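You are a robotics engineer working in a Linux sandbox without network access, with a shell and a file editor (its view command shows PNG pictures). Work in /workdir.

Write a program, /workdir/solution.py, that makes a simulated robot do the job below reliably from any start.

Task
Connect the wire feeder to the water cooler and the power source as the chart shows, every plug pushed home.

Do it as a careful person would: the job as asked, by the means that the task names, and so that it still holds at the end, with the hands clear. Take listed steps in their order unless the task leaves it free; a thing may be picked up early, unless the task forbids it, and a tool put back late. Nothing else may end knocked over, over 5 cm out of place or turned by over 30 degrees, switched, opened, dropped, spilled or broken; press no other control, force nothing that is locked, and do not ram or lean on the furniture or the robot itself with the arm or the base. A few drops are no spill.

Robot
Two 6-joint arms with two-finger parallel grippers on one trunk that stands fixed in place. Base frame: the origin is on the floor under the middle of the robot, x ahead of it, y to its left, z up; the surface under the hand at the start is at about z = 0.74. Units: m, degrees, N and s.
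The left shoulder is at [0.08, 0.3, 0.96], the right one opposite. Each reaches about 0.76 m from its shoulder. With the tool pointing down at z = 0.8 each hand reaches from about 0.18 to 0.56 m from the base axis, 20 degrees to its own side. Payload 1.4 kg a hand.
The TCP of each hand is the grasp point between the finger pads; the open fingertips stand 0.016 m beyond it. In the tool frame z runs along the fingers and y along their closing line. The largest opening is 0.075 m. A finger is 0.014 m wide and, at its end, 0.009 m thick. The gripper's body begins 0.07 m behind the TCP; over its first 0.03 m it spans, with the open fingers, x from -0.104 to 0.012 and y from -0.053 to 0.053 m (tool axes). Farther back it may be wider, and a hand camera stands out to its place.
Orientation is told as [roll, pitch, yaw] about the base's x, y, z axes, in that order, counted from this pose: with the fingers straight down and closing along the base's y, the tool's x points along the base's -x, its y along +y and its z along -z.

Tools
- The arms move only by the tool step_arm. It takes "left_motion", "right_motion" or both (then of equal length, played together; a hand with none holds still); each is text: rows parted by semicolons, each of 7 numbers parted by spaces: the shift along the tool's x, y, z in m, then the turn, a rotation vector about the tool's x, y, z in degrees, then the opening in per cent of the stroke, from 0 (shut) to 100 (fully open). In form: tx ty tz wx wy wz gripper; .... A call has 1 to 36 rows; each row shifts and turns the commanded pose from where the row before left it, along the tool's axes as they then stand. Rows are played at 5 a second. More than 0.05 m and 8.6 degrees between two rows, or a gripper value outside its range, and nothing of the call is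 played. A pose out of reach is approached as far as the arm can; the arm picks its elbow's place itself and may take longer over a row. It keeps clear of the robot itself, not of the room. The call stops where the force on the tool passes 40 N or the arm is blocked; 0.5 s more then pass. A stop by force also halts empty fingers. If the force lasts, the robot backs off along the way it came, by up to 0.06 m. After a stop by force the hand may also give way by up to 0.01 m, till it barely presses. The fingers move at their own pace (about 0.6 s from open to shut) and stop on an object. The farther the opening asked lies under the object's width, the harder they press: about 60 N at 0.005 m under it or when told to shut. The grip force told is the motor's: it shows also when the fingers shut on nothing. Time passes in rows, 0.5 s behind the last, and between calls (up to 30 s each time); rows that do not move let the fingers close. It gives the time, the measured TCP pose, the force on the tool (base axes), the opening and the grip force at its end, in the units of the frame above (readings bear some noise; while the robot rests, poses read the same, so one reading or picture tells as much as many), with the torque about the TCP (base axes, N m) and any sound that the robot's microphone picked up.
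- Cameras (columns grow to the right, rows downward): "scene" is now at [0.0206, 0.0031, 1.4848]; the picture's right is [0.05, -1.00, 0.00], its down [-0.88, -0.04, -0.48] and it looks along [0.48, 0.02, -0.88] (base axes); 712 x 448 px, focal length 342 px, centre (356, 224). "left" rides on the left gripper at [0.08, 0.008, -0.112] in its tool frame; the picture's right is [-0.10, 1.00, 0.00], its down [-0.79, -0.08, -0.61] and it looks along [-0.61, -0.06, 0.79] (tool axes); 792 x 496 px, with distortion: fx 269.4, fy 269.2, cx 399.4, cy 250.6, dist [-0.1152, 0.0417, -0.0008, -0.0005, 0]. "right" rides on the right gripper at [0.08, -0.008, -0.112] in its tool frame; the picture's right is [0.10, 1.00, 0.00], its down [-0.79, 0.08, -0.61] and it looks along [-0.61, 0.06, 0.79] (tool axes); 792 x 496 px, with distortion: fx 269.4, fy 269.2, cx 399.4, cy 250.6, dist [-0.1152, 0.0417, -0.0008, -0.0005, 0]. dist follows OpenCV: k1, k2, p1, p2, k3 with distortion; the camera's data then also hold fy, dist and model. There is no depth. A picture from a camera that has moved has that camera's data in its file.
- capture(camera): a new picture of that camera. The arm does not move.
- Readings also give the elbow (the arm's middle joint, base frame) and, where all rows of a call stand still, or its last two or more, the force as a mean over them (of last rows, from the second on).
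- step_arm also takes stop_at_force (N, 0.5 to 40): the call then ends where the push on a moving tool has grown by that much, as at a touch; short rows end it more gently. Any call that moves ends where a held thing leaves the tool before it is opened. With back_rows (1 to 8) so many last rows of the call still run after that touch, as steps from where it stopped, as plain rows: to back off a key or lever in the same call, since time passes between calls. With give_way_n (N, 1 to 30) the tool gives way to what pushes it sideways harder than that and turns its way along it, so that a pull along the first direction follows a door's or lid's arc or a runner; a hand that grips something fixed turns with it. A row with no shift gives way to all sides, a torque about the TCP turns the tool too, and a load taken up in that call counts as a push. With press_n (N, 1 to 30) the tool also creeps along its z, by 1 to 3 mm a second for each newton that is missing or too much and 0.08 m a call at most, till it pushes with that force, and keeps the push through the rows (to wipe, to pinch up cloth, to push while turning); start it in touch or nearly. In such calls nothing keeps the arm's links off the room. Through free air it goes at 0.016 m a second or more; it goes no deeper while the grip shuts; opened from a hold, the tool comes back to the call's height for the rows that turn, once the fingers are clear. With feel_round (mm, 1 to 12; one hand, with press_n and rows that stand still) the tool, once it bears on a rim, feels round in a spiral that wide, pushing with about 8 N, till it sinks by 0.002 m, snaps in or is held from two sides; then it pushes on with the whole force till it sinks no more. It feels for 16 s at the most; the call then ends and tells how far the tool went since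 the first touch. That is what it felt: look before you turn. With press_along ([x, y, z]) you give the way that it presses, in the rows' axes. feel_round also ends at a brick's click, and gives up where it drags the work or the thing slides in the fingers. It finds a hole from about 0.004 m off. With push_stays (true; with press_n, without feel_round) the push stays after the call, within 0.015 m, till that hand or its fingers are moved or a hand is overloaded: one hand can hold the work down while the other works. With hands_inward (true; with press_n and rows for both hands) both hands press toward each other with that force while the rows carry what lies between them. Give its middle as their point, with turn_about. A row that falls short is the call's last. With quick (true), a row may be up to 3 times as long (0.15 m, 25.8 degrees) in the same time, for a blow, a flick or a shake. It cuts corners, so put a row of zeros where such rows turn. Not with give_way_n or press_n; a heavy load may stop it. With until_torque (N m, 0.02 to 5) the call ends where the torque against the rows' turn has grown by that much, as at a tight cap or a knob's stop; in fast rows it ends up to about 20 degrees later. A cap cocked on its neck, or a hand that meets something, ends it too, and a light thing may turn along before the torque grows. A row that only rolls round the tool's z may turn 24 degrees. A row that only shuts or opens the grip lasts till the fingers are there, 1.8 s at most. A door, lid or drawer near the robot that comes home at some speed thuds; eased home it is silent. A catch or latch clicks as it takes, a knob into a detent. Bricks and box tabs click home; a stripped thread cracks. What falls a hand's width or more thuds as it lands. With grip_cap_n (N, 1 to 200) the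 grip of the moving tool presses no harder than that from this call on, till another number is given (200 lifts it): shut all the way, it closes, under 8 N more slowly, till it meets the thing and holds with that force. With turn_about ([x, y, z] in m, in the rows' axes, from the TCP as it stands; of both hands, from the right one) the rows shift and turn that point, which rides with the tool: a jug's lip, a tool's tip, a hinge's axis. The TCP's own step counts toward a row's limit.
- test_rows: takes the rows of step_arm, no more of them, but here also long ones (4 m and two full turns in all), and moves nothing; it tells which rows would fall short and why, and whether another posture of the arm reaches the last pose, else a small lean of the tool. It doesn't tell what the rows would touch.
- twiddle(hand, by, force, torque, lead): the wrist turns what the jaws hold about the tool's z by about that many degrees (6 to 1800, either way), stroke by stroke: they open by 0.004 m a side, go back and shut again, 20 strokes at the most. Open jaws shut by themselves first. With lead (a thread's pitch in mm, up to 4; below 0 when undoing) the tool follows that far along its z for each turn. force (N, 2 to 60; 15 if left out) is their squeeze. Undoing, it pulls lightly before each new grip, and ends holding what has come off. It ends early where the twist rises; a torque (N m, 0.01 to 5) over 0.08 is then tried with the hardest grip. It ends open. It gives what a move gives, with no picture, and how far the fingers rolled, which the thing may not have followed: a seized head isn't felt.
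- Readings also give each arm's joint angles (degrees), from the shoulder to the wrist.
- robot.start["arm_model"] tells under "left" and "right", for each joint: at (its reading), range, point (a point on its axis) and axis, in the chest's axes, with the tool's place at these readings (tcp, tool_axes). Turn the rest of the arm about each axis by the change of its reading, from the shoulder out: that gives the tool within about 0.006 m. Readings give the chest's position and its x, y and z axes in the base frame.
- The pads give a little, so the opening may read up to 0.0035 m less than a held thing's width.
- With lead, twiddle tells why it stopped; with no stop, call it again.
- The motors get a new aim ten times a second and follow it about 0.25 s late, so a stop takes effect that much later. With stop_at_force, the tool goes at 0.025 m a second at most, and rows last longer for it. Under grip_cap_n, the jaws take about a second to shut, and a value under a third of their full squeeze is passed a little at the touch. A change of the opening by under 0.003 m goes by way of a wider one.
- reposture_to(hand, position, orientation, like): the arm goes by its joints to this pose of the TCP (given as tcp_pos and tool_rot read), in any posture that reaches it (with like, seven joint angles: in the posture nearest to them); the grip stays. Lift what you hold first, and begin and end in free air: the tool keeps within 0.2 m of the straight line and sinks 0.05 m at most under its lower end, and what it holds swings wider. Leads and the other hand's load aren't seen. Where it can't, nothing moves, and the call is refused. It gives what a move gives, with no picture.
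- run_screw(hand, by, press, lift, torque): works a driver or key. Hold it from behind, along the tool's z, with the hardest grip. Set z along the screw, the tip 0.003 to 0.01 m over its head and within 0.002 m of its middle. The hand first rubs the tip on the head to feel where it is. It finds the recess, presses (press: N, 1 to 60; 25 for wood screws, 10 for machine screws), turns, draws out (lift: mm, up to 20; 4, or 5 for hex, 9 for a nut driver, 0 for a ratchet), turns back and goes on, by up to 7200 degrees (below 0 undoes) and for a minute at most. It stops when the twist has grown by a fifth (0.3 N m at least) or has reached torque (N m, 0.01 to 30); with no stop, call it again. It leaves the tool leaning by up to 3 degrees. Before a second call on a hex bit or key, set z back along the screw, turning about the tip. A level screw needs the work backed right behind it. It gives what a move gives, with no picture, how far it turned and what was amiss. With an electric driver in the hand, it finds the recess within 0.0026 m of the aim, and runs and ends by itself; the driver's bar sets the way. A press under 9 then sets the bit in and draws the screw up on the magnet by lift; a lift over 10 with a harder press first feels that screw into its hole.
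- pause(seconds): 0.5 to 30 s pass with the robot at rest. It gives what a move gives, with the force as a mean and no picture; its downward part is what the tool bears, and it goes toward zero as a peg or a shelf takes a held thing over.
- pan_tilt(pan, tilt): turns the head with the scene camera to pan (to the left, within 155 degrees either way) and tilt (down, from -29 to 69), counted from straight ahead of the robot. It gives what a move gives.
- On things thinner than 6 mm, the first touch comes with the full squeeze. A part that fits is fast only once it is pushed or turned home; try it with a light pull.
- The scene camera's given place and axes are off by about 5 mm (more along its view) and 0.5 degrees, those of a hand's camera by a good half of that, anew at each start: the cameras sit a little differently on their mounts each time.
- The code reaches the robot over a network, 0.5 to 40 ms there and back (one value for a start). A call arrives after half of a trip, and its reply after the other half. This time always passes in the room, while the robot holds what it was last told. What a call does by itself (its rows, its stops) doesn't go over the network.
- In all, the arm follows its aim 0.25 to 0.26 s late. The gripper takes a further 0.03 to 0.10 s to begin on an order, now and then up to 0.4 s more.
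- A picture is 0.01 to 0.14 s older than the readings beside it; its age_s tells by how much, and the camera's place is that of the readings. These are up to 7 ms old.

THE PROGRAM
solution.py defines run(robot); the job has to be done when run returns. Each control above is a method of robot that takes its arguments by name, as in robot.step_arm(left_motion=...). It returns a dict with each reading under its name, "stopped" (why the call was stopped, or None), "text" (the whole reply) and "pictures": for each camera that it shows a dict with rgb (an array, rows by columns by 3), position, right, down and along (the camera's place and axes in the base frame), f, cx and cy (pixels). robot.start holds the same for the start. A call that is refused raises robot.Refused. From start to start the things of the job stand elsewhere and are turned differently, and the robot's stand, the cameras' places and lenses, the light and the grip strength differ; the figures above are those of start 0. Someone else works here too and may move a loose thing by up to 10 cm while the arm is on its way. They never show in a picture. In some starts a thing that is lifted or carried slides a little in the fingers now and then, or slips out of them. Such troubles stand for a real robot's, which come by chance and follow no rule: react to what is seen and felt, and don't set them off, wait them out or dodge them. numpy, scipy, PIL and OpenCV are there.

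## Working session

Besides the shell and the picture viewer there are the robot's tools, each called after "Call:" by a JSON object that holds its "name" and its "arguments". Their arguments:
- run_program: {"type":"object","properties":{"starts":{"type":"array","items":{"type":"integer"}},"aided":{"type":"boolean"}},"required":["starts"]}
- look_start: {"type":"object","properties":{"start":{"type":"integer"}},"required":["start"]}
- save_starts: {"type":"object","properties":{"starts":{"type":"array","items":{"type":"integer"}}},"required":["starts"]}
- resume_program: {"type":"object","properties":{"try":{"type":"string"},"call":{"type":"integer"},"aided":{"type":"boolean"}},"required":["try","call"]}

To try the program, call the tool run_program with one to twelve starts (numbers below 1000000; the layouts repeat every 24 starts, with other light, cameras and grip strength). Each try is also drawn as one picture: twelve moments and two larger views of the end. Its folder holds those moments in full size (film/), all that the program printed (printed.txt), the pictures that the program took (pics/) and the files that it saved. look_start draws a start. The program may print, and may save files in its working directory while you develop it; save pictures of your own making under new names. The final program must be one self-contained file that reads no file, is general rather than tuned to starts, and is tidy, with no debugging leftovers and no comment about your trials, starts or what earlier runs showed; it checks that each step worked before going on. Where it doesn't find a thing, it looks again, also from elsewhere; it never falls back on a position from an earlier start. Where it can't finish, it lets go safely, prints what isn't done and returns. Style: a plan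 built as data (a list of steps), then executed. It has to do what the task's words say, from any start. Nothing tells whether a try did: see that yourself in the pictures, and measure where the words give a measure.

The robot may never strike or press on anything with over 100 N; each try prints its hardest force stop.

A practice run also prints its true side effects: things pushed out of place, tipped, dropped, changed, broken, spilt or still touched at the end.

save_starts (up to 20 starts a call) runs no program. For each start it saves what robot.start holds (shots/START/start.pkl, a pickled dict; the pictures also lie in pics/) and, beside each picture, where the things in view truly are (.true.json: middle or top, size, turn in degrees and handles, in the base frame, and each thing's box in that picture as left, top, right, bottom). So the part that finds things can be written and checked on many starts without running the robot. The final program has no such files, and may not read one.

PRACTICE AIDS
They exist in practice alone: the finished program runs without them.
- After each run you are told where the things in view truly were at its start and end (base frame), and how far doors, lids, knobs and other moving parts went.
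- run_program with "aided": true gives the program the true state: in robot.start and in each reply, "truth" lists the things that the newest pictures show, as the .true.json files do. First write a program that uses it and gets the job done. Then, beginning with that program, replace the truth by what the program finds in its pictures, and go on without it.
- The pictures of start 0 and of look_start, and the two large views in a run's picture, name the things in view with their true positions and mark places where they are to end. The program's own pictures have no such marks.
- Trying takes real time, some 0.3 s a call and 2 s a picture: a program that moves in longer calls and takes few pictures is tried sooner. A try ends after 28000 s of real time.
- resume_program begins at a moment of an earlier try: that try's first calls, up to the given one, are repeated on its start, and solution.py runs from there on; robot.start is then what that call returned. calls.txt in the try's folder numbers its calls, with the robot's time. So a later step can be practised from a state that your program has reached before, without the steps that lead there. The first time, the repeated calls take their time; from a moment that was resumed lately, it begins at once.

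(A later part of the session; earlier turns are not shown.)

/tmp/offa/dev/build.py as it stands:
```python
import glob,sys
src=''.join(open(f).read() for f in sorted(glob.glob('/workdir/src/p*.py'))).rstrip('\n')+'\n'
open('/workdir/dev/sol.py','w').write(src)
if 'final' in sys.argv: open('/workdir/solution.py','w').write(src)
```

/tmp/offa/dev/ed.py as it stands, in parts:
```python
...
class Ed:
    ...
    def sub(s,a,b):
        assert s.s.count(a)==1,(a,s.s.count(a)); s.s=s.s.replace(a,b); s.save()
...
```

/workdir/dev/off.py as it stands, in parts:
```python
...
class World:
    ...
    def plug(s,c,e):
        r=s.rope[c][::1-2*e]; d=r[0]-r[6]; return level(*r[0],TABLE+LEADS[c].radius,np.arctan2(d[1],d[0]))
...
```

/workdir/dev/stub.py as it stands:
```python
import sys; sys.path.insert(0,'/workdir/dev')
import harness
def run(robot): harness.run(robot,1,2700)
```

```bash
cd /workdir && cat src/p6_holds.py
```

```text
# ------------------------------------------------------------------------------ choosing holds

ENOUGH_ROOM = 0.002
PLENTY_OF_ROOM = 0.014
TRUNK_MARGIN = 0.01  # the robot itself keeps its hands at least so far from its trunk
HIGH_MIDDLE = np.array([0.29, 0.0, 1.155])  # where a lead is held between both hands, over everything
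DOWNWARD = Pose(np.zeros(3), spin(1, np.pi / 2))


def grasp(spine, radius, lean, roll):
    """The tool that holds a lying lead there, with a fingertip on the bench, and the tool lifted from there."""
    axes = tool_axes(spine.heading, lean, roll)
    upward = (spin(2, spine.heading) @ spin(0, roll))[..., 2]
    height = 0.003 * np.abs(axes[..., 2, 0]) + (radius + 0.003) * np.abs(axes[..., 2, 1]) - 0.017 * axes[..., 2, 2]
    tool = Pose(spine.at + ((TABLE + height - spine.at[..., 2]) / upward[..., 2])[..., None] * upward, axes)
    return tool, tool.moved(0.065 * upward - 0.012 * spine.ahead)


def open_for(radius):
    return 2 * radius + 0.013


@dataclass
class Hold:
    """A way to hold one end of a lead, so far behind the plug's tip: ready for a socket, or just so as to move it.

    The spine is the pose on the lead between the fingers, with x toward the tip. The hand faces the same way unless it is
    flipped. The cable is what there is of it between the hold and the lead's other plug. The plug is in the tool's frame.
    """
    side: str
    colour: str
    behind: float
    radius: float
    lean: float
    flip: float = 0.0
    roll: float = 0.0
    cable: float = CABLE_LENGTH
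    sighting: Sighting = None
    spine: Pose = None
    merit: float = 0.0
    ready: bool = False
    plug: Pose = None
    width: float = 0.0
    pushes: int = 0

    @property
    def lead(self):
        return LEADS[self.colour]

    @property
    def machine(self):
        return machine_for(self.colour, self.side)

    def tools_at(self, spine, roll=None):
        return grasp(spine @ level(0, 0, 0, self.flip), self.radius, self.lean, self.roll if roll is None else roll)

    @property
    def in_hand(self):
        """The spine in the tool's frame."""
        spine = level(0, 0, TABLE + self.radius, 0)
        return self.tools_at(spine, 0.0)[0].inverse() @ spine

    def outlet(self, spine):
        """Where the cable sets out toward the lead's other end."""
        return spine @ level(min(self.behind - self.lead.length, 0), 0, 0, np.pi)

    @property
    def hanging_length(self):
        return self.cable + self.lead.length

    @property
    def load(self):
        tip = self.in_hand.points([(min(self.behind, 0.12), 0, 0)])
        return np.vstack([self.outlet(self.in_hand).points([(STIFF_END, 0, 0)]), tip])


def ready_hold(side, colour):
    lead = LEADS[colour]
    return Hold(side, colour, lead.hold_at, lead.radius, lead.lean, ready=True)


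def machine_for(colour, side):
    """Each hand serves that one of a lead's two machines which stands more to its side."""
    machines = [name for name in MACHINES if name in dict(CHART[colour])]
    return machines[side == "right"]


def tether_length(cable):
    return cable - 2 * STIFF_END - 0.02


def station(calibration, side):
    """Where a plug's tip is best laid by the arm on that side: out at the end of the row of machines, pointing away."""
    if side == "left":
        return calibration.front @ level(-0.19, bench_end(calibration) - 0.03, 0, np.pi / 2)
    return calibration.front @ level(-0.18, -0.5, 0, -np.pi / 2)


def bench_end(calibration):
    return (calibration.front.inverse() @ calibration.panel("cooler")).at[1] + WALL


def off_the_bench(calibration, points):
    """How far points lie outside the free strip between the machines and the bench's edge."""
    return Box(calibration.front, (-0.22, -0.62, -1), (-0.07, bench_end(calibration) - 0.02, 1)).distance(points).clip(0)


def nominal_plug(lead):
    """Where a plug lies in the tool's frame when it is held ready."""
    tool, _ = grasp(level(0, 0, TABLE + lead.radius, 0), lead.radius, lead.lean, 0.0)
    return tool.inverse() @ level(lead.hold_at, 0, TABLE + lead.radius, 0)


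def room_to_grasp(room, tools, radius):
    opening = open_for(np.max(radius))
    return np.minimum(np.minimum(*(room.clearance_at(tool, opening) for tool in tools)), PLENTY_OF_ROOM)


def crowding(room, bench, lead, spine, radius, tool):
    """How much other leads are in the way of a hand that comes down on this one, counted as a loss of room."""
    beside = grid((-0.006, 0.002, 0.01), (-0.012, -0.006, 0.006, 0.012))
    beside = beside + np.asarray(radius)[..., None, None] * np.sign(beside) * [0, 1]
    camera = tool @ level(*GRIPPER_BALLS[-1, :3], 0)
    under_camera = bench.clutter(lead, Pose(camera.at, spine.axes), grid((-0.012, 0, 0.012), (-0.016, -0.008, 0, 0.008, 0.016)))
    return (0.018 * bench.clutter(lead, spine, beside) + 0.008 * under_camera * (camera.at[..., 2] < TABLE + 0.045)
            + 0.5 * (0.005 - room.gap_to_loops(tool, hand_balls(0.03))).clip(0, 0.05))


def plug_crowding(bench, lead, plug):
    """The same for other leads that a plug rests on or against."""
    return 0.012 * bench.clutter(lead, plug, grid(-lead.length * np.linspace(0, 1.2, 7), np.linspace(-1, 1, 5) * (lead.radius + 0.003)))


def plugging_pose(room, lead, socket, held):
    """The socket, rolled about its axis so that the hand has most room. If the hand would meet the panel, it is also tipped."""
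    rolls, tips = grid(np.arange(-50, 51, 5), (0, 2, 4)).T * DEG
    mouths = socket @ Pose(np.zeros(3), spin(0, rolls) @ spin(1, -tips))
    gap = np.min([room.clearance_at(mouths.moved(depth * socket.ahead) @ held.inverse(), opening)
                  for depth, opening in ((lead.pin, open_for(lead.radius)), (-0.04, 2 * lead.radius))], 0)
    gap[overstretched(room.calibration.joints(room.side, mouths.moved(0.04 * socket.ahead) @ held.inverse()))] = -1
    return mouths[np.argmax(np.minimum(gap, 0.008) + 2 * np.minimum(gap - 0.003, 0) - 0.005 * np.abs(rolls) - 0.12 * tips)]


def moving_holds(room, colour, sighting):
    """The holds for hoisting a lead or for laying its end elsewhere."""
    lead = LEADS[colour]
    on_body = sighting.behind < lead.body[1] - 0.004
    usable = np.flatnonzero(sighting.shown & (on_body | (sighting.behind > lead.length + 0.015)))
    usable = np.r_[usable[:10], usable[10:24:2]]
    index, flip, lean, roll = grid(usable, (0, np.pi), np.arange(-20, 41, 20) * DEG, np.arange(-30, 31, 15) * DEG).T
    index = index.astype(int)
    spine, behind = sighting.spine[index], sighting.behind[index]
    radius = np.where(on_body, lead.radius, lead.cable_radius)[index]
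    tools = grasp(spine @ level(0, 0, 0, flip), radius, lean, roll)
    gap = room_to_grasp(room, tools, radius)
    under_loop = np.minimum.accumulate(room.across_to_loops(sighting.spine, [0, 0.03]))[index] < 0.012
    merit = (gap - 0.03 * roll ** 2 - 0.005 * np.abs(roll) - 0.002 * np.abs(lean) - 0.05 * behind - 0.1 * (behind - 0.14).clip(0)
             - 0.015 * under_loop - crowding(room, sighting.bench, lead, spine, radius, tools[0]))
    pinches = on_body[index] | (np.abs(roll) < 20 * DEG)
    balls = hand_balls(open_for(lead.radius))
    allowed = (TRUNK[0].distance(tools[0].points(balls[:, :3])) - balls[:, 3]).min(1) > TRUNK_MARGIN
    cable = CABLE_LENGTH - (behind - lead.length).clip(0)
    return [Hold(room.side, colour, behind[i], radius[i], lean[i], flip[i], roll[i], cable[i], sighting, spine[i], merit[i])
            for i in np.flatnonzero(pinches & allowed & (gap > ENOUGH_ROOM))]


def raking_poses(spine):
    """The tool poses by which the fingertips come down behind a cable beside the trunk and draw it out: above, behind, before."""
    behind = Pose(spine.at * [1, 1, 0] + [-0.016, 0, TABLE + 0.018], tool_axes(0, -30 * DEG))
    return behind.moved([0.04, 0, 0.06]), behind, behind.moved([0.09, 0, 0])


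def places_to_rake(room, lead, sighting):
    """Each place where an arm can rake a cable out from beside the trunk, as (merit, side, spine). The outermost is the best."""
    spine = sighting.spine
    gap = np.min([room.clearance_at(tools, STROKE) for tools in raking_poses(spine)], 0).clip(max=PLENTY_OF_ROOM)
    beside_trunk = (TRUNK[0].distance(spine.at + 0.08 * UP) < 0.05) & (np.abs(spine.ahead[:, 1]) > 0.8)
    usable = sighting.shown & (sighting.behind > lead.length + 0.02) & beside_trunk & (gap > ENOUGH_ROOM)
    return [(gap[i] + 0.1 * abs(spine.at[i, 1]), room.side, spine[i]) for i in np.flatnonzero(usable)]


def askew(lead, plug):
    """Whether a held plug lies too far from its place in the fingers to be pushed."""
    error = nominal_plug(lead).inverse() @ plug
    return abs(error.ahead[2]) > np.sin(8.5 * DEG) or abs(error.points([(-lead.hold_at, 0, 0)])[0, 2]) > 0.009


def room_to_hover(room, hold, tools):
    """What there is of room for a hand that holds an end over the bench, as a merit."""
    tips = tools.points(hold.load)[:, 1]
    gap = np.min([room.clearance_at(tools, 2 * hold.radius)] + [box.distance(tips) - 0.01 for box in room.firm], 0)
    balls = np.vstack([hand_balls(2 * hold.radius), np.column_stack([hold.load, [0.01, 0.01]])])
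    soft_gap = room.gap_to_loops(tools, balls)
    return np.where(gap > 0.008, np.minimum(gap, 0.02), -1) + np.minimum(soft_gap, 0.01) + 2 * np.minimum(soft_gap, 0)


def room_to_lay(room, bench, hold, spines, roll):
    """What there is of room on the bench for the hand and the end that it lays down, as a merit."""
    tools = hold.tools_at(spines, roll)
    gap = room_to_grasp(room, tools, hold.radius)
    tips = spines @ level(min(hold.behind, 0.2), 0, 0, 0)
    return (np.where(gap > ENOUGH_ROOM, gap / 2, -1) - crowding(room, bench, hold.lead, spines, hold.radius, tools[0]) / 2
            - (0.02 - np.min([box.distance(tips.at) for box in room.firm], 0)).clip(0) - plug_crowding(bench, hold.lead, tips))


def place_to_lay(room, bench, hold, wanted):
    """The spine and the roll for laying a held end down where there is room, as near as may be to a wanted spine."""
    calibration = room.calibration
    dx, dy, swing = grid(np.arange(-0.3, 0.081, 0.02), np.arange(-0.16, 0.161, 0.02), np.arange(-60, 61, 10) * DEG).T
    spines = level(*wanted.at[:2], TABLE + hold.radius, wanted.heading) @ level(dx, dy, 0, swing)
    plugs = spines @ level(min(hold.behind, 0.2), 0, 0, 0)
    roll, ease = room.least_turn((0, -20, 20), lambda roll: hold.tools_at(spines, roll)[0])
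    merit = (-0.06 * np.abs(dx) - 0.04 * np.abs(dy) - 0.012 * np.abs(swing) + ease
             - 0.4 * (off_the_bench(calibration, plugs.at) + off_the_bench(calibration, spines.at))
             - 0.6 * (0.035 - room.across_to_loops(plugs, np.arange(-0.12, 0.01, 0.03))).clip(0))
    keep = np.argsort(0.012 * RANDOM.uniform(size=len(merit)) - merit)[:600]
    spines, plugs, roll = spines[keep], plugs[keep], roll[keep]
    merit = (merit[keep] + room_to_lay(room, bench, hold, spines, roll)
             - 0.02 * bench.clutter(hold.lead, plugs, grid(np.arange(-0.16, 0.01, 0.02), np.arange(-0.03, 0.031, 0.006))))
    best = np.argmax(merit)
    if merit[best] < -0.5:
        raise Setback("there is no place to lay it down")
    return spines[best], roll[best]


def holding_pose(room, hold, outlets, merit, coming_from=None):
    """The tool pose, with room and at ease, that puts a held end's outlet at the best of these poses.

    A ready hold's camera is beside the cable, which is to droop away from it. Coming from given joint angles, the wrist is
    not to turn by more than its straight way allows.
    """
    tools = outlets @ hold.outlet(hold.in_hand).inverse()
    q = room.calibration.joints(room.side, tools)
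    cramped = 0.03 * (-15 * DEG - q[:, 1]).clip(0) + 0.08 * (np.abs(q[:, 4] - np.pi / 2) - 50 * DEG).clip(0)
    merit = merit + np.minimum(room.leeway(q), 0.055) - ~room.reaches(tools) - cramped
    if hold.ready:
        merit += 0.06 * outlets.axes[:, 2, 2].clip(max=0)
    if coming_from is not None:
        merit -= 0.05 * (np.abs(q - coming_from)[:, 3:] - 80 * DEG).clip(0).sum(1)
    keep = np.argsort(-merit)[:600]
    merit = merit[keep] + RANDOM.uniform(0, 0.002, len(keep)) + room_to_hover(room, hold, tools[keep])
    if merit.max() < -0.5:
        raise Setback(f"there is no room for the {room.side} hand with its end")
    return tools[keep[np.argmax(merit)]]


def following_pose(room, hold, far):
    """Where a hand can hold its end at ease while the cable runs to it from a far outlet."""
    back, left, height, heading = grid(np.arange(0.1, 0.29, 0.02), np.arange(-0.66, 0.61, 0.02), (0.07, 0.1, 0.13, 0.16),
                                       np.arange(-120, 121, 10) * DEG).T
    spines = room.calibration.front @ level(-back, left, TABLE + height - SOCKET_ROW, heading)
    own = hold.outlet(spines)
    chord = own.at - far.at
    leaving, arriving = (wrapped(heading - np.arctan2(chord[:, 1], chord[:, 0])) for heading in (far.heading, spines.heading))
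    at_ease = 0.95 * hold.cable * (1 - (2 * leaving ** 2 - leaving * arriving + 2 * arriving ** 2) / 30)
    stretch = np.linalg.norm(chord + STIFF_END * (own.ahead - far.ahead), axis=1) - tether_length(hold.cable)
    crossed = SIDES[room.side] * chord[:, 1] < 0
    merit = (-0.3 * np.abs(np.linalg.norm(chord, axis=1) - at_ease) - (stretch > -0.005) - crossed - 0.1 * height
             - 0.012 * (leaving ** 2 + leaving * arriving + arriving ** 2) - 0.2 * off_the_bench(room.calibration, spines.at))
    keep = np.argsort(-merit)[:12000]
    return holding_pose(room, hold, own[keep], merit[keep])


def attitudes(dips):
    """Poses at the origin whose x points every way at these dips (degrees), with every roll about it."""
    heading, dip, roll = grid(np.arange(0, 360, 15), dips, np.arange(0, 360, 15)).T * DEG
    return Pose(np.zeros(3), spin(2, heading) @ spin(1, dip) @ spin(0, roll))


def taking_poses(lead, plugs):
    """The tool poses by which a hand comes up to a hanging plug from the side of its z: afar, to either side, near, and holding it."""
    return [plugs @ Pose(MM * np.array([-up, aside, out]), spin(1, swing * DEG)) @ nominal_plug(lead).inverse()
            for up, aside, out, swing in ((40, 0, 85, 20), (25, 45, 65, 12), (25, -45, 65, 12), (10, 0, 40, 6), (0, 0, 0, 0))]


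def clear_of_cable(lead, plug, cable):
    """The pose from which to hold a hanging plug: its own, tipped so that the hand's camera does not push a bent cable."""
    grip = plug @ level(-lead.hold_at, 0, 0, 0)
    passing = (grip.inverse() @ cable).points([(-0.12, 0, 0)])[0]
    return grip @ Pose(np.zeros(3), spin(1, np.clip(passing[2] / -passing[0], 0, 3 * DEG))) @ level(lead.hold_at, 0, 0, 0)


def room_to_take(room, lead, plugs):
    """What there is of room for a hand that comes up to hanging plugs. It counts for less where a dark one shows against the trunk.

    There is none where the wrist is rolled inward, since it would wind up the cable when it rolls back.
    """
    poses = taking_poses(lead, plugs)
    gap = np.min([room.clearance_at(tools, 0.05) for tools in poses], 0).clip(max=0.04)
    if lead.look == "dark":
        eyes = poses[0].points(GRIPPER_BALLS[-1:, :3])
        rays = plugs.points(grid((-0.08, -0.04, 0), (-0.025, 0.025), [0])) - eyes
        gap = np.minimum(gap, 0.04 - 0.03 * np.isfinite(TRUNK[0].hit_by(eyes, rays)).mean(1) ** 0.5)
    return np.where(SIDES[room.side] * room.calibration.joints(room.side, poses[-1])[:, 5] > 0, gap, -1)


def eased(room, lead, plug):
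    """A hanging plug that a hand is about to take, rolled a little about its axis if the arm would be cramped."""
    rolls = np.arange(-20, 21, 2) * DEG
    plugs = plug @ Pose(np.zeros(3), spin(0, rolls))
    return plugs[np.argmax(room.clearance_at(taking_poses(lead, plugs)[-1], 0.05).clip(max=0.015) - 0.01 * np.abs(rolls))]


def facing(room, lead, plug):
    """A hanging plug, rolled about its axis so that its z points to the side from which a hand can best take it."""
    rolls = np.arange(-180, 180, 4) * DEG
    plugs = plug @ Pose(np.zeros(3), spin(0, rolls))
    gap = room_to_take(room, lead, plugs)
    if gap.max() < ENOUGH_ROOM:
        raise Setback("the hanging plug is out of reach")
    return plugs[np.argmax(np.where(gap < ENOUGH_ROOM, -1, gap - 0.004 * np.abs(rolls)))]


def hanging_spot(room, lead, misses):
    """Where a plug is best hung up for this arm to take it: over the middle of the bench, and facing the hand.

    After each miss it is another place.
    """
    way, front = SIDES[room.side], room.calibration.front
    back, aside, heading = grid(np.arange(0.11, 0.22, 0.02), np.arange(-0.1, 0.3, 0.03), np.arange(40, 150, 5) * DEG).T
    plugs = front @ level(-back, way * aside, TABLE + 0.14 - SOCKET_ROW, 0)
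    plugs = level(*plugs.at.T, way * heading) @ DOWNWARD
    merit = (room_to_take(room, lead, plugs) + distances(plugs.at, room.loops).min(1).clip(max=0.05)
             - 0.1 * np.abs(back - 0.16) - 0.1 * np.abs(plugs.at[:, 1]) + RANDOM.uniform(0, 0.003 + 0.01 * misses, len(back)))
    return plugs[np.argmax(merit)]


def hoisting_pose(room, hold, spot):
    """Where a hand holds its end so that the other plug hangs at a spot, with the cable bending away from the hand that is to
    take it there. If this hand keeps its hold, the two holds are to twist the cable little."""
    outlets = attitudes((0, 20, 40, 50, 60, 75))
    outlets = outlets.moved(spot.at - dangling(outlets, hold.hanging_length).at[-1])
    sideways = outlets.ahead * [1, 1, 0]
    merit = 0.015 * (sideways @ spot.axes[:, 2]).clip(max=0) - 0.01 * np.linalg.norm(sideways, axis=1)
    if hold.ready:
        hand_side = outlets.heading - np.arctan2(outlets.axes[:, 2, 1], outlets.axes[:, 2, 2])
        merit += 0.01 * SIDES[hold.side] * wrapped(hand_side - np.pi) + 0.12 * outlets.axes[:, 2, 2].clip(max=0.6)
    return holding_pose(room, hold, outlets, merit)


def shedding_pose(room, hold, outlet, spot, way):
    """Where a hand holds a hanging lead rolled so far to one side that the cable falls off its camera."""
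    outlets = attitudes((0, 20, 40))
    outlets = outlets.moved(spot.at - dangling(outlets, hold.hanging_length).at[-1])
    return holding_pose(room, hold, outlets, 0.2 * way * outlets.axes[:, 2, 1] + 0.02 * outlets.ahead @ outlet.ahead)


def shifted_pose(room, hold, outlet, shift):
    """Where a hand holds its end so that the hanging lead is shifted by so much, or by as much as can be."""
    steps = grid(np.linspace(0, 1, 6), np.linspace(0, 1, 6), np.arange(-20, 21, 10) * DEG)
    shifts = steps[:, [0, 0, 1]] * shift
    outlets = Pose(outlet.at + shifts, spin(2, steps[:, 2]) @ outlet.axes)
    return holding_pose(room, hold, outlets, -0.5 * np.linalg.norm((shift - shifts) * [1, 1, 0.5], axis=1) - 0.05 * np.abs(steps[:, 2]))


def leaving_pose(room, hold, outlet, spot, coming_from):
    """Where a hand first hoists a lead, if loops lie over it on its way to the spot: short of them. Else None."""
    front = room.calibration.front
    held, wanted = (front.inverse() @ outlet).at[1], (front.inverse() @ spot).at[1]
    way = np.sign(held - wanted)
    loops = way * front.inverse().points(room.loops[1:])[:, 1]
    between = loops[(loops > way * wanted) & (loops < way * held)]
    if len(between) == 0:
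        return None
    outlets, beyond = attitudes((0, 20, 40, 60, 75)), between.max() - way * wanted + 0.07
    beyond = beyond + RANDOM.uniform(0, 0.15, len(outlets.at))
    tips = spot.at - 0.05 * UP + way * beyond[:, None] * front.axes[:, 1]
    outlets = outlets.moved(tips - dangling(outlets, hold.hanging_length).at[-1])
    return holding_pose(room, hold, outlets, 0.01 * outlets.ahead @ outlet.ahead - 0.1 * beyond, coming_from)


def lowering_poses(room, hold, outlet, goal):
    """Poses by which a hand sets a hanging lead's foot down before the machines and then leans the lead toward a goal."""
    front = room.calibration.front
    foot = front.points([(-0.12, front.inverse().points([outlet.at])[0, 1], TABLE - SOCKET_ROW)])[0]
    for angle in np.array([0, 20, 45]) * DEG:
        slope = np.sin(angle) * unit((goal.at - foot) * [1, 1, 0]) + np.cos(angle) * UP
        outlets = attitudes((0, 20, 40, 60))
        outlets = outlets.moved(foot + (hold.hanging_length - 0.24) * slope - dangling(outlets, 0.2).at[-1])
        yield holding_pose(room, hold, outlets, 0.03 * outlets.axes[:, 2, 2] - 0.05 * outlets.ahead @ slope)


def spread_pose(room, hold, cable):
    """Where a hand holds its end when the lead sags between both hands."""
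    inward = np.array([0, -SIDES[hold.side], 0])
    outlets = attitudes((0, 20, 40)).moved(HIGH_MIDDLE - 0.38 * cable * inward)
    return holding_pose(room, hold, outlets, 0.04 * outlets.ahead @ unit(inward - 0.4 * UP))


def releasing_pose(room, hold, far, cable, coming_from):
    """Where a hand can let go of its end so that it hangs still from a far outlet."""
    end = dangling(far, cable - 0.015)[-1]
    outlets = attitudes((-30, -45, -60, -75, -89))
    outlets = outlets.moved(end.at + 0.06 * (-end.ahead - outlets.ahead))
    return holding_pose(room, hold, outlets, -0.05 * outlets.ahead @ end.ahead, coming_from)
```

```bash
cd /workdir && sed -n 296,335p src/p7_job.py; echo ------; cat src/p1_model.py
```

```text
            spine = spine.moved((spine.inverse() @ hold.spine).at[0] * spine.ahead)
            if room_to_grasp(self.room(hold.side), hold.tools_at(spine), hold.radius) > -0.001:
                return replace(hold, spine=spine)
        if bench.shows("wood", hold.spine.points(grid(np.linspace(-0.015, 0.015, 7), [0], [0]))).mean() > 0:
            raise Setback("it is not where it was seen")
        return hold

    def touch_down(self, side, tool, above):
        """Lowers the tool to a pose, or till it bears on something."""
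        self.way_out[side] = above
        self.glide(side, tool.toward(above, 0.85), tool.toward(above, 0.55), rest=1)
        with suppress(Snag):
            self.glide(side, tool, pace=0.1, stop_at_force=15)

    def close_on(self, hold, plug):
        """Shuts the fingers on a lead whose plug is at this pose, and notes how it then lies between them."""
        self.body.set_grip(hold.side, 0)
        width = self.body.opening[hold.side]
        if not -0.0045 < width - 2 * hold.radius < 0.002:
            raise Setback("the fingers did not close on it alone")
        plug = self.tool(hold.side).inverse() @ plug
        plug = Pose(plug.at * [1, 0, 1], spin(1, np.arctan2(plug.ahead[0], plug.ahead[2]) - np.pi / 2))
        self.holds[hold.side] = replace(hold, plug=plug, width=width)
        self.misses = self.snags = 0

    def rake(self, lead, ends):
        """If a cable has been seen too near the trunk to be held, draws it out from there."""
        places = [place for end in ends for side in self.arms for place in places_to_rake(self.room(side), lead, end)]
        if not places:
            return
        _, side, spine = max(places, key=lambda place: place[0])
        self.body.grip[side] = STROKE
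        self.go({side: raking_poses(spine)[0]})
        spine, shown = self.bench(side).cable_near(lead, spine)
        if shown > PLUG_MATCH:
            above, behind, before = raking_poses(spine)
            self.touch_down(side, behind, above)
            self.glide(side, before, pace=0.2)
            self.way_out[side] = before.moved(0.06 * UP)

------
"""Connect the wire feeder to the water cooler and the power source as the chart shows.

The job is a list of steps (see make_plan), one for each plug. Lengths are in metres and angles in
radians. The arms' readings are some degrees off, so every picture of the machines' front panels
also refines a calibration, and all planning is done in the calibrated frame.
"""
from contextlib import suppress
from dataclasses import dataclass, field, replace

import cv2
import numpy as np
from scipy.ndimage import maximum_filter1d, median_filter
from scipy.sparse.csgraph import dijkstra
from scipy.spatial.transform import Rotation

MM = 1e-3
DEG = np.pi / 180
UP = np.array([0.0, 0.0, 1.0])

# ------------------------------------------------------------------------------ the things

TABLE = 0.74
SOCKET_ROW = TABLE + 0.055
WALL = 0.32  # from the middle of the cooler to the bench's left end

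# The chart: each lead joins two sockets, which are ringed in its colour.
CHART = {
    "blue": (("feeder", "IN"), ("cooler", "OUT")),
    "red": (("feeder", "OUT"), ("cooler", "IN")),
    "green": (("feeder", "GAS"), ("power", "GAS")),
    "grey": (("feeder", "CTRL"), ("power", "CTRL")),
    "black": (("feeder", "PLUS"), ("power", "PLUS")),
}


@dataclass
class Design:
    """A machine. Places on its front panel are in mm: to the right of its middle, and above its
    lower row of sockets."""
    width: float
    depth: float
    top: float
    paint: str
    sockets: dict
    screws: tuple
    band: tuple
    prints: tuple = ()
    knobs: tuple = ()


MACHINES = {
    "cooler": Design(0.17, 0.24, 0.94, "blue", {"blue": (-40, 0), "red": (40, 0)},
                     screws=(72, -33, 99.5), band=(-78, 78, 111, 137),
                     prints=tuple((-56, 56, v - 2.3, v + 2.3) for v in (56, 65, 74.2, 83.3, 92.3))),
    "feeder": Design(0.29, 0.27, 0.94, "",
                     {"blue": (-110, 0), "red": (-55, 60), "green": (0, 0), "grey": (55, 60),
                      "black": (110, 0)},
                     screws=(131, -33, 99), band=(-136.5, 136.5, 110, 136.5)),
    "power": Design(0.20, 0.30, 0.96, "red", {"green": (-62, 0), "grey": (0, 60), "black": (62, 0)},
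                    screws=(86, -33, 118), band=(-92, 92, 127.7, 155),
                    prints=((-75.6, -31.4, 95.3, 116.4),), knobs=((56, 103),)),
}
RING_RADIUS = 19.3 * MM


@dataclass
class Lead:
    """A lead and how its plugs are held. The parts of a plug run from its tip backward, each as
    (start, end, radius at the start, radius at the end, look) in mm; the last is the cable. The rear is the
    radius of what looks dark when the thickest part is seen from behind."""
    parts: tuple
    radius: float
    rear: float
    pin: float
    hold_at: float
    lean: float

    @property
    def length(self):
        return self.parts[-1][0] * MM

    @property
    def body(self):
        """From where to where, behind the tip, the plug's thickest part runs."""
        return np.array(max(self.parts, key=lambda part: part[2])[:2]) * MM

    @property
    def cable_radius(self):
        return self.parts[-1][2] * MM

    @property
    def look(self):
        return self.parts[-1][4]


def hose(colour):
    return Lead(((0, 14, 3.5, 3.5, "brass"), (14, 23, 8.3, 8.3, "brass"), (23, 56, 9, 9, colour),
                 (56, 68, 4.5, 4.5, colour)), 9 * MM, 9 * MM, 14 * MM, 53 * MM, 47 * DEG)


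LEADS = {
    "blue": hose("blue"),
    "red": hose("red"),
    "green": hose("green"),
    "grey": Lead(((0, 14, 8.5, 8.5, "neutral"), (14, 46, 11.7, 11.7, "light"), (46, 62, 8.5, 6, "dark"),
                  (62, 74, 4.5, 4.5, "light")), 12 * MM, 9.2 * MM, 14 * MM, 50 * MM, 48.5 * DEG),
    "black": Lead(((0, 20, 6, 6, "brass"), (20, 64, 12.5, 12.5, "dark"), (64, 82, 9.7, 6.5, "dark"),
                   (82, 94, 5, 5, "dark")), 13 * MM, 12.6 * MM, 20 * MM, 62 * MM, 46 * DEG),
}
CABLE_LENGTH = 0.444
STIFF_END = 0.04  # so much of a cable goes straight on from where it is held
BEND_LENGTH = 0.105  # along so much of a hanging cable its slant falls to a third

# ------------------------------------------------------------------------------ geometry


def unit(v):
    return v / np.linalg.norm(v, axis=-1, keepdims=True)


def wrapped(angle):
    return (angle + np.pi) % (2 * np.pi) - np.pi


def spin(axis, angle):
    """Rotation matrices about one coordinate axis."""
    angle = np.asarray(angle, float)
    i, j = (axis + 1) % 3, (axis + 2) % 3
    m = np.zeros(angle.shape + (3, 3))
    m[..., axis, axis] = 1
    m[..., i, i] = m[..., j, j] = np.cos(angle)
    m[..., j, i] = np.sin(angle)
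    m[..., i, j] = -np.sin(angle)
    return m


def turn(vector):
    return Rotation.from_rotvec(vector).as_matrix()


def turn_vector(matrix):
    return Rotation.from_matrix(matrix).as_rotvec()


def apply(axes, v):
    return (axes @ np.asarray(v, float)[..., None])[..., 0]


def grid(*ranges):
    """All combinations of the given values, one to a row."""
    return np.stack(np.meshgrid(*ranges, indexing="ij"), -1).reshape(-1, len(ranges))


@dataclass
class Pose:
    """A place and three axes (the matrix's columns), or an array of them."""
    at: np.ndarray
    axes: np.ndarray

    def __post_init__(self):
        if self.at.shape != self.axes.shape[:-1]:
            shape = np.broadcast_shapes(self.at.shape, self.axes.shape[:-1])
            self.at, self.axes = np.broadcast_to(self.at, shape), np.broadcast_to(self.axes, shape + (3,))

    def __matmul__(self, other):
        return Pose(self.at + apply(self.axes, other.at), self.axes @ other.axes)

    def __getitem__(self, index):
        return Pose(self.at[index], self.axes[index])

    def inverse(self):
        back = np.swapaxes(self.axes, -1, -2)
        return Pose(-apply(back, self.at), back)

    def points(self, local):
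        return self.at[..., None, :] + np.asarray(local, float) @ np.swapaxes(self.axes, -1, -2)

    def moved(self, shift):
        return Pose(self.at + shift, self.axes)

    def nudged(self, twist):
        """Shifted and turned by six numbers in its own axes."""
        return self @ Pose(np.asarray(twist, float)[..., :3], turn(np.asarray(twist, float)[..., 3:]))

    def toward(self, other, share):
        share = np.asarray(share, float)[..., None]
        return Pose(self.at + share * (other.at - self.at),
                    self.axes @ turn(share * turn_vector(self.axes.T @ other.axes)))

    @property
    def ahead(self):
        return self.axes[..., 0]

    @property
    def heading(self):
        return np.arctan2(self.axes[..., 1, 0], self.axes[..., 0, 0])


def distances(points, others):
    """From each point to each of the others."""
    squares = np.square(points).sum(-1)[..., None] + np.square(others).sum(-1) - 2 * points @ others.T
    return np.sqrt(squares.clip(0))


def level(x, y, z, heading):
    x, y, z, heading = np.broadcast_arrays(x, y, z, heading)
    return Pose(np.stack([x, y, z], -1).astype(float), spin(2, heading))


def on_panel(places):
    """Panel places (mm) in the panel's frame, whose x points into the machine."""
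    places = np.asarray(places, float) * MM
    return np.stack([0 * places[..., 0], -places[..., 0], places[..., 1]], -1)


def tool_axes(heading, lean, roll=0.0):
    """Fingers down, leaning toward the heading and rolled about it; the jaws close across it."""
    return spin(2, heading) @ spin(0, roll) @ spin(1, np.pi - np.asarray(lean, float))


@dataclass
class Box:
    pose: Pose
    low: tuple
    high: tuple

    def distance(self, points):
        middle, half = np.add(self.high, self.low) / 2, np.subtract(self.high, self.low) / 2
        out = np.abs((points - self.pose.at) @ self.pose.axes - middle) - half
        return np.linalg.norm(np.maximum(out, 0), axis=-1) + np.minimum(out.max(-1), 0)

    def hit_by(self, origin, rays):
        """How far each ray goes before it enters the box (infinite if it misses)."""
        origin = (origin - self.pose.at) @ self.pose.axes
        rays = rays @ self.pose.axes + 1e-9
        a, b = (self.low - origin) / rays, (self.high - origin) / rays
        enter, leave = np.minimum(a, b).max(-1), np.maximum(a, b).min(-1)
        return np.where((enter < leave) & (enter > 0), enter, np.inf)


# ------------------------------------------------------------------------------ the robot

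SIDES = {"left": 1, "right": -1}
STROKE = 0.075
UPPER_ARM, FOREARM, FOREARM_BEND, WRIST_LINK = 0.26405, 0.25224, 13.76 * DEG, 0.0741
WRIST_TO_TCP = np.array([0.0441, 0.0, 0.1662])
JOINT_RANGE = np.array([[-140, 140], [-88, 118], [21, 175], [-88, 88], [2, 178], [-118, 118]]) * DEG
JOINT_STIFFNESS = np.array([400, 400, 400, 20, 20, 20])
BASE = level(0, 0, 0, 0)
TRUNK = (Box(BASE, (-0.09, -0.44, 0.805), (0.16, 0.44, 0.862)),
         Box(BASE, (-0.12, -0.12, 0.0), (0.10, 0.12, 0.81)),
         Box(BASE, (-0.12, -0.05, 0.86), (0.03, 0.05, 1.40)))
SHOULDERS = tuple(Box(level(0.06, 0.3 * way, 0.86, 0), (-0.05, -0.05, 0), (0.06, 0.05, 0.1)) for way in (-1, 1))

# Balls (x, y, z, radius in mm, tool frame) that fill one finger, from its pad, and the gripper.
FINGER_BALLS = MM * np.array([
    (0, 4, 11, 7), (-2, 7, -10, 9), (-22, 6, -10, 8), (-4, 12, -36, 12), (-28, 12, -36, 12),
    (-50, 8, -34, 9), (-1, 17, -56, 9), (-45, 17, -56, 9), (-70, 8, -47, 8), (-93, 5, -56, 8),
    (-93, 18, -56, 8)])
GRIPPER_BALLS = MM * np.array(
    [(x, y, -74, 11) for x in (-6, -35, -64, -92) for y in (-43, -15, 15, 43)]
    + [(-88, 0, -92, 16), (-44, 0, -105, 30), (-44, 0, -140, 30), (-44, 0, -175, 30),
       (20, 0, -118, 8), (50, 0, -118, 8), (85, 0, -118, 16)])
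WRIST_BALLS = MM * np.array(
    [(x, 22 * np.cos(a), 22 * np.sin(a), 16) for x in (-60, -88) for a in np.arange(6) * np.pi / 3]
    + [(-45, 0, -40, 22), (0, -15, -74, 36), (0, 15, -74, 36)])


def skeleton(side, q):
    """The shoulder, the forearm's frame at the elbow, the wrist's frame and the tool."""
    q1, q2, q3, q4, q5, q6 = np.moveaxis(np.asarray(q, float), -1, 0)
    plane = spin(2, -q1)
    shoulder = np.array([0.06, 0.3 * SIDES[side], 0.96]) + 0.02 * plane[..., 0]
    elbow = Pose(shoulder + UPPER_ARM * (plane @ spin(1, q2))[..., 2], plane @ spin(1, q2 + q3))
    wrist_axes = plane @ spin(1, q2 + q3 + q4)
    wrist = Pose(elbow.at + FOREARM * (plane @ spin(1, q2 + q3 - FOREARM_BEND))[..., 2]
                 + WRIST_LINK * wrist_axes[..., 2], wrist_axes)
    axes = wrist_axes @ spin(0, np.pi / 2 - q5) @ spin(2, -q6)
    return shoulder, elbow, wrist, Pose(wrist.at + axes @ WRIST_TO_TCP, axes)


def forward(side, q):
    return skeleton(side, q)[-1]


def backward(side, tool):
    """The joint angles for a tool pose, elbow up. Where it is too far away, the elbow is stretched beyond its range."""
    wrist = tool.at - tool.axes @ WRIST_TO_TCP - [0.06, 0.3 * SIDES[side], 0.96]
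    azimuth = np.arctan2(wrist[..., 1], wrist[..., 0])
    m = spin(2, -azimuth) @ tool.axes
    pitch = np.arctan2(m[..., 0, 2], m[..., 2, 2])
    out = np.hypot(wrist[..., 0], wrist[..., 1]) - 0.02 - WRIST_LINK * np.sin(pitch)
    up = wrist[..., 2] - WRIST_LINK * np.cos(pitch)
    bend = np.arccos(np.clip((out ** 2 + up ** 2 - UPPER_ARM ** 2 - FOREARM ** 2) / (2 * UPPER_ARM * FOREARM), -1, 1))
    q2 = np.arctan2(out, up) - np.arctan2(FOREARM * np.sin(bend), UPPER_ARM + FOREARM * np.cos(bend))
    q3 = bend + FOREARM_BEND
    return np.stack([-azimuth, q2, q3, wrapped(pitch - q2 - q3), np.pi / 2 + np.arcsin(np.clip(m[..., 1, 2], -1, 1)),
                     -np.arctan2(m[..., 1, 0], m[..., 1, 1])], -1)


def overstretched(q):
    return q[..., 2] < FOREARM_BEND + 1e-6


def hand_balls(opening):
    finger = FINGER_BALLS + [0, opening / 2, 0, 0]
    return np.vstack([finger, finger * [1, -1, 1, 1], GRIPPER_BALLS])


def arm_balls(side, q, opening):
    """Centres and radii of balls that fill an arm: the hand's first, the upper arm's last."""
    shoulder, elbow, wrist, tool = skeleton(side, q)
    hand = hand_balls(opening)
    forearm = [(-0.06, 0, z) for z in (0.2, 0.15, 0.1, 0.05)] + [(-0.02, 0, 0)]
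    upper = shoulder[..., None, :] + np.array([[0.8], [0.6], [0.4], [0.2]]) * (elbow.at - shoulder)[..., None, :]
    centres = [tool.points(hand[:, :3]), wrist.points(WRIST_BALLS[:, :3]), elbow.points(forearm), upper]
    radii = [hand[:, 3], WRIST_BALLS[:, 3], [0.035, 0.035, 0.038, 0.055, 0.068], [0.04] * 4]
    return np.concatenate(centres, -2), np.concatenate(radii)
```

```bash
cd /workdir && python3 -m pyflakes dev/sol.py 2>&1 | head; python3 - <<'E'
import re,ast,collections
s=open('dev/sol.py').read()
t=ast.parse(s)
names=collections.Counter(re.findall(r'[A-Za-z_][A-Za-z_0-9]*',s))
defs=set()
for n in ast.walk(t):
    if isinstance(n,(ast.FunctionDef,ast.ClassDef)): defs.add(n.name)
    if isinstance(n,ast.Name) and isinstance(n.ctx,ast.Store): defs.add(n.id)
    if isinstance(n,ast.Attribute) and isinstance(n.ctx,ast.Store): defs.add(n.attr)
    if isinstance(n,ast.alias): defs.add(n.asname or n.name)
    if isinstance(n,ast.arg): defs.add(n.arg)
print(sorted(d for d in defs if names[d]<2))
# attributes stored but never loaded
loaded={n.attr for n in ast.walk(t) if isinstance(n,ast.Attribute) and isinstance(n.ctx,ast.Load)}
stored={n.attr for n in ast.walk(t) if isinstance(n,ast.Attribute) and isinstance(n.ctx,ast.Store)}
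print(stored-loaded)
# locals unused
for f in ast.walk(t):
    if isinstance(f,ast.FunctionDef):
        st={n.id for n in ast.walk(f) if isinstance(n,ast.Name) and isinstance(n.ctx,ast.Store)}|{a.arg for a in f.args.args}
        ld={n.id for n in ast.walk(f) if isinstance(n,ast.Name) and isinstance(n.ctx,ast.Load)}
        u=st-ld-{'_','self'}
        if u: print(f.name,u)
print(max(map(len,s.splitlines())))
E
grep -n "nproc" /dev/null; nproc; free -g
```

```text
python3.13: No module named pyflakes
['__getitem__', '__matmul__', '__post_init__']
{'popped'}
140
2
               total        used        free      shared  buff/cache   available
Mem:               3           0           3           0           0           3
Swap:              0           0           0
```

```bash
cd /workdir && python3 - <<'E'
import sys; sys.path.insert(0,'dev')
from ed import Ed
e=Ed('p5')
e.sub("        self.popped = False\n","")
e.sub('''        self.popped |= "pop" in self.heard\n''',"")
e=Ed('p1')
e.sub('''The job is a list of steps (see make_plan), one for each plug. Lengths are in metres and angles in
radians. The arms' readings are some degrees off, so every picture of the machines' front panels
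also refines a calibration, and all planning is done in the calibrated frame.''','''The job is a list of steps (see make_plan). Each lead is picked up and hoisted so that it hangs free; each
hand takes one plug while it hangs, and the plugs are felt into their sockets and pushed till they click.

The arms' readings are some degrees off, so every picture of the machines' front panels also refines a
calibration, and all planning is done in the calibrated frame. Lengths are in metres and angles in radians.''')
E
python3 dev/build.py && grep -n popped dev/sol.py dev/harness.py; cp dev/stub.py solution.py; head -5 runs/035_start61/calls.txt | cut -c1-200; ls runs/035_start61 | grep -v pkl
```

```text
1 7.0 s step_arm
2 9.4 s step_arm
3 9.5 s capture
4 13.3 s step_arm
5 13.3 s capture
calls.txt
film
film.png
log.txt
pics
printed.txt
solution.py
```

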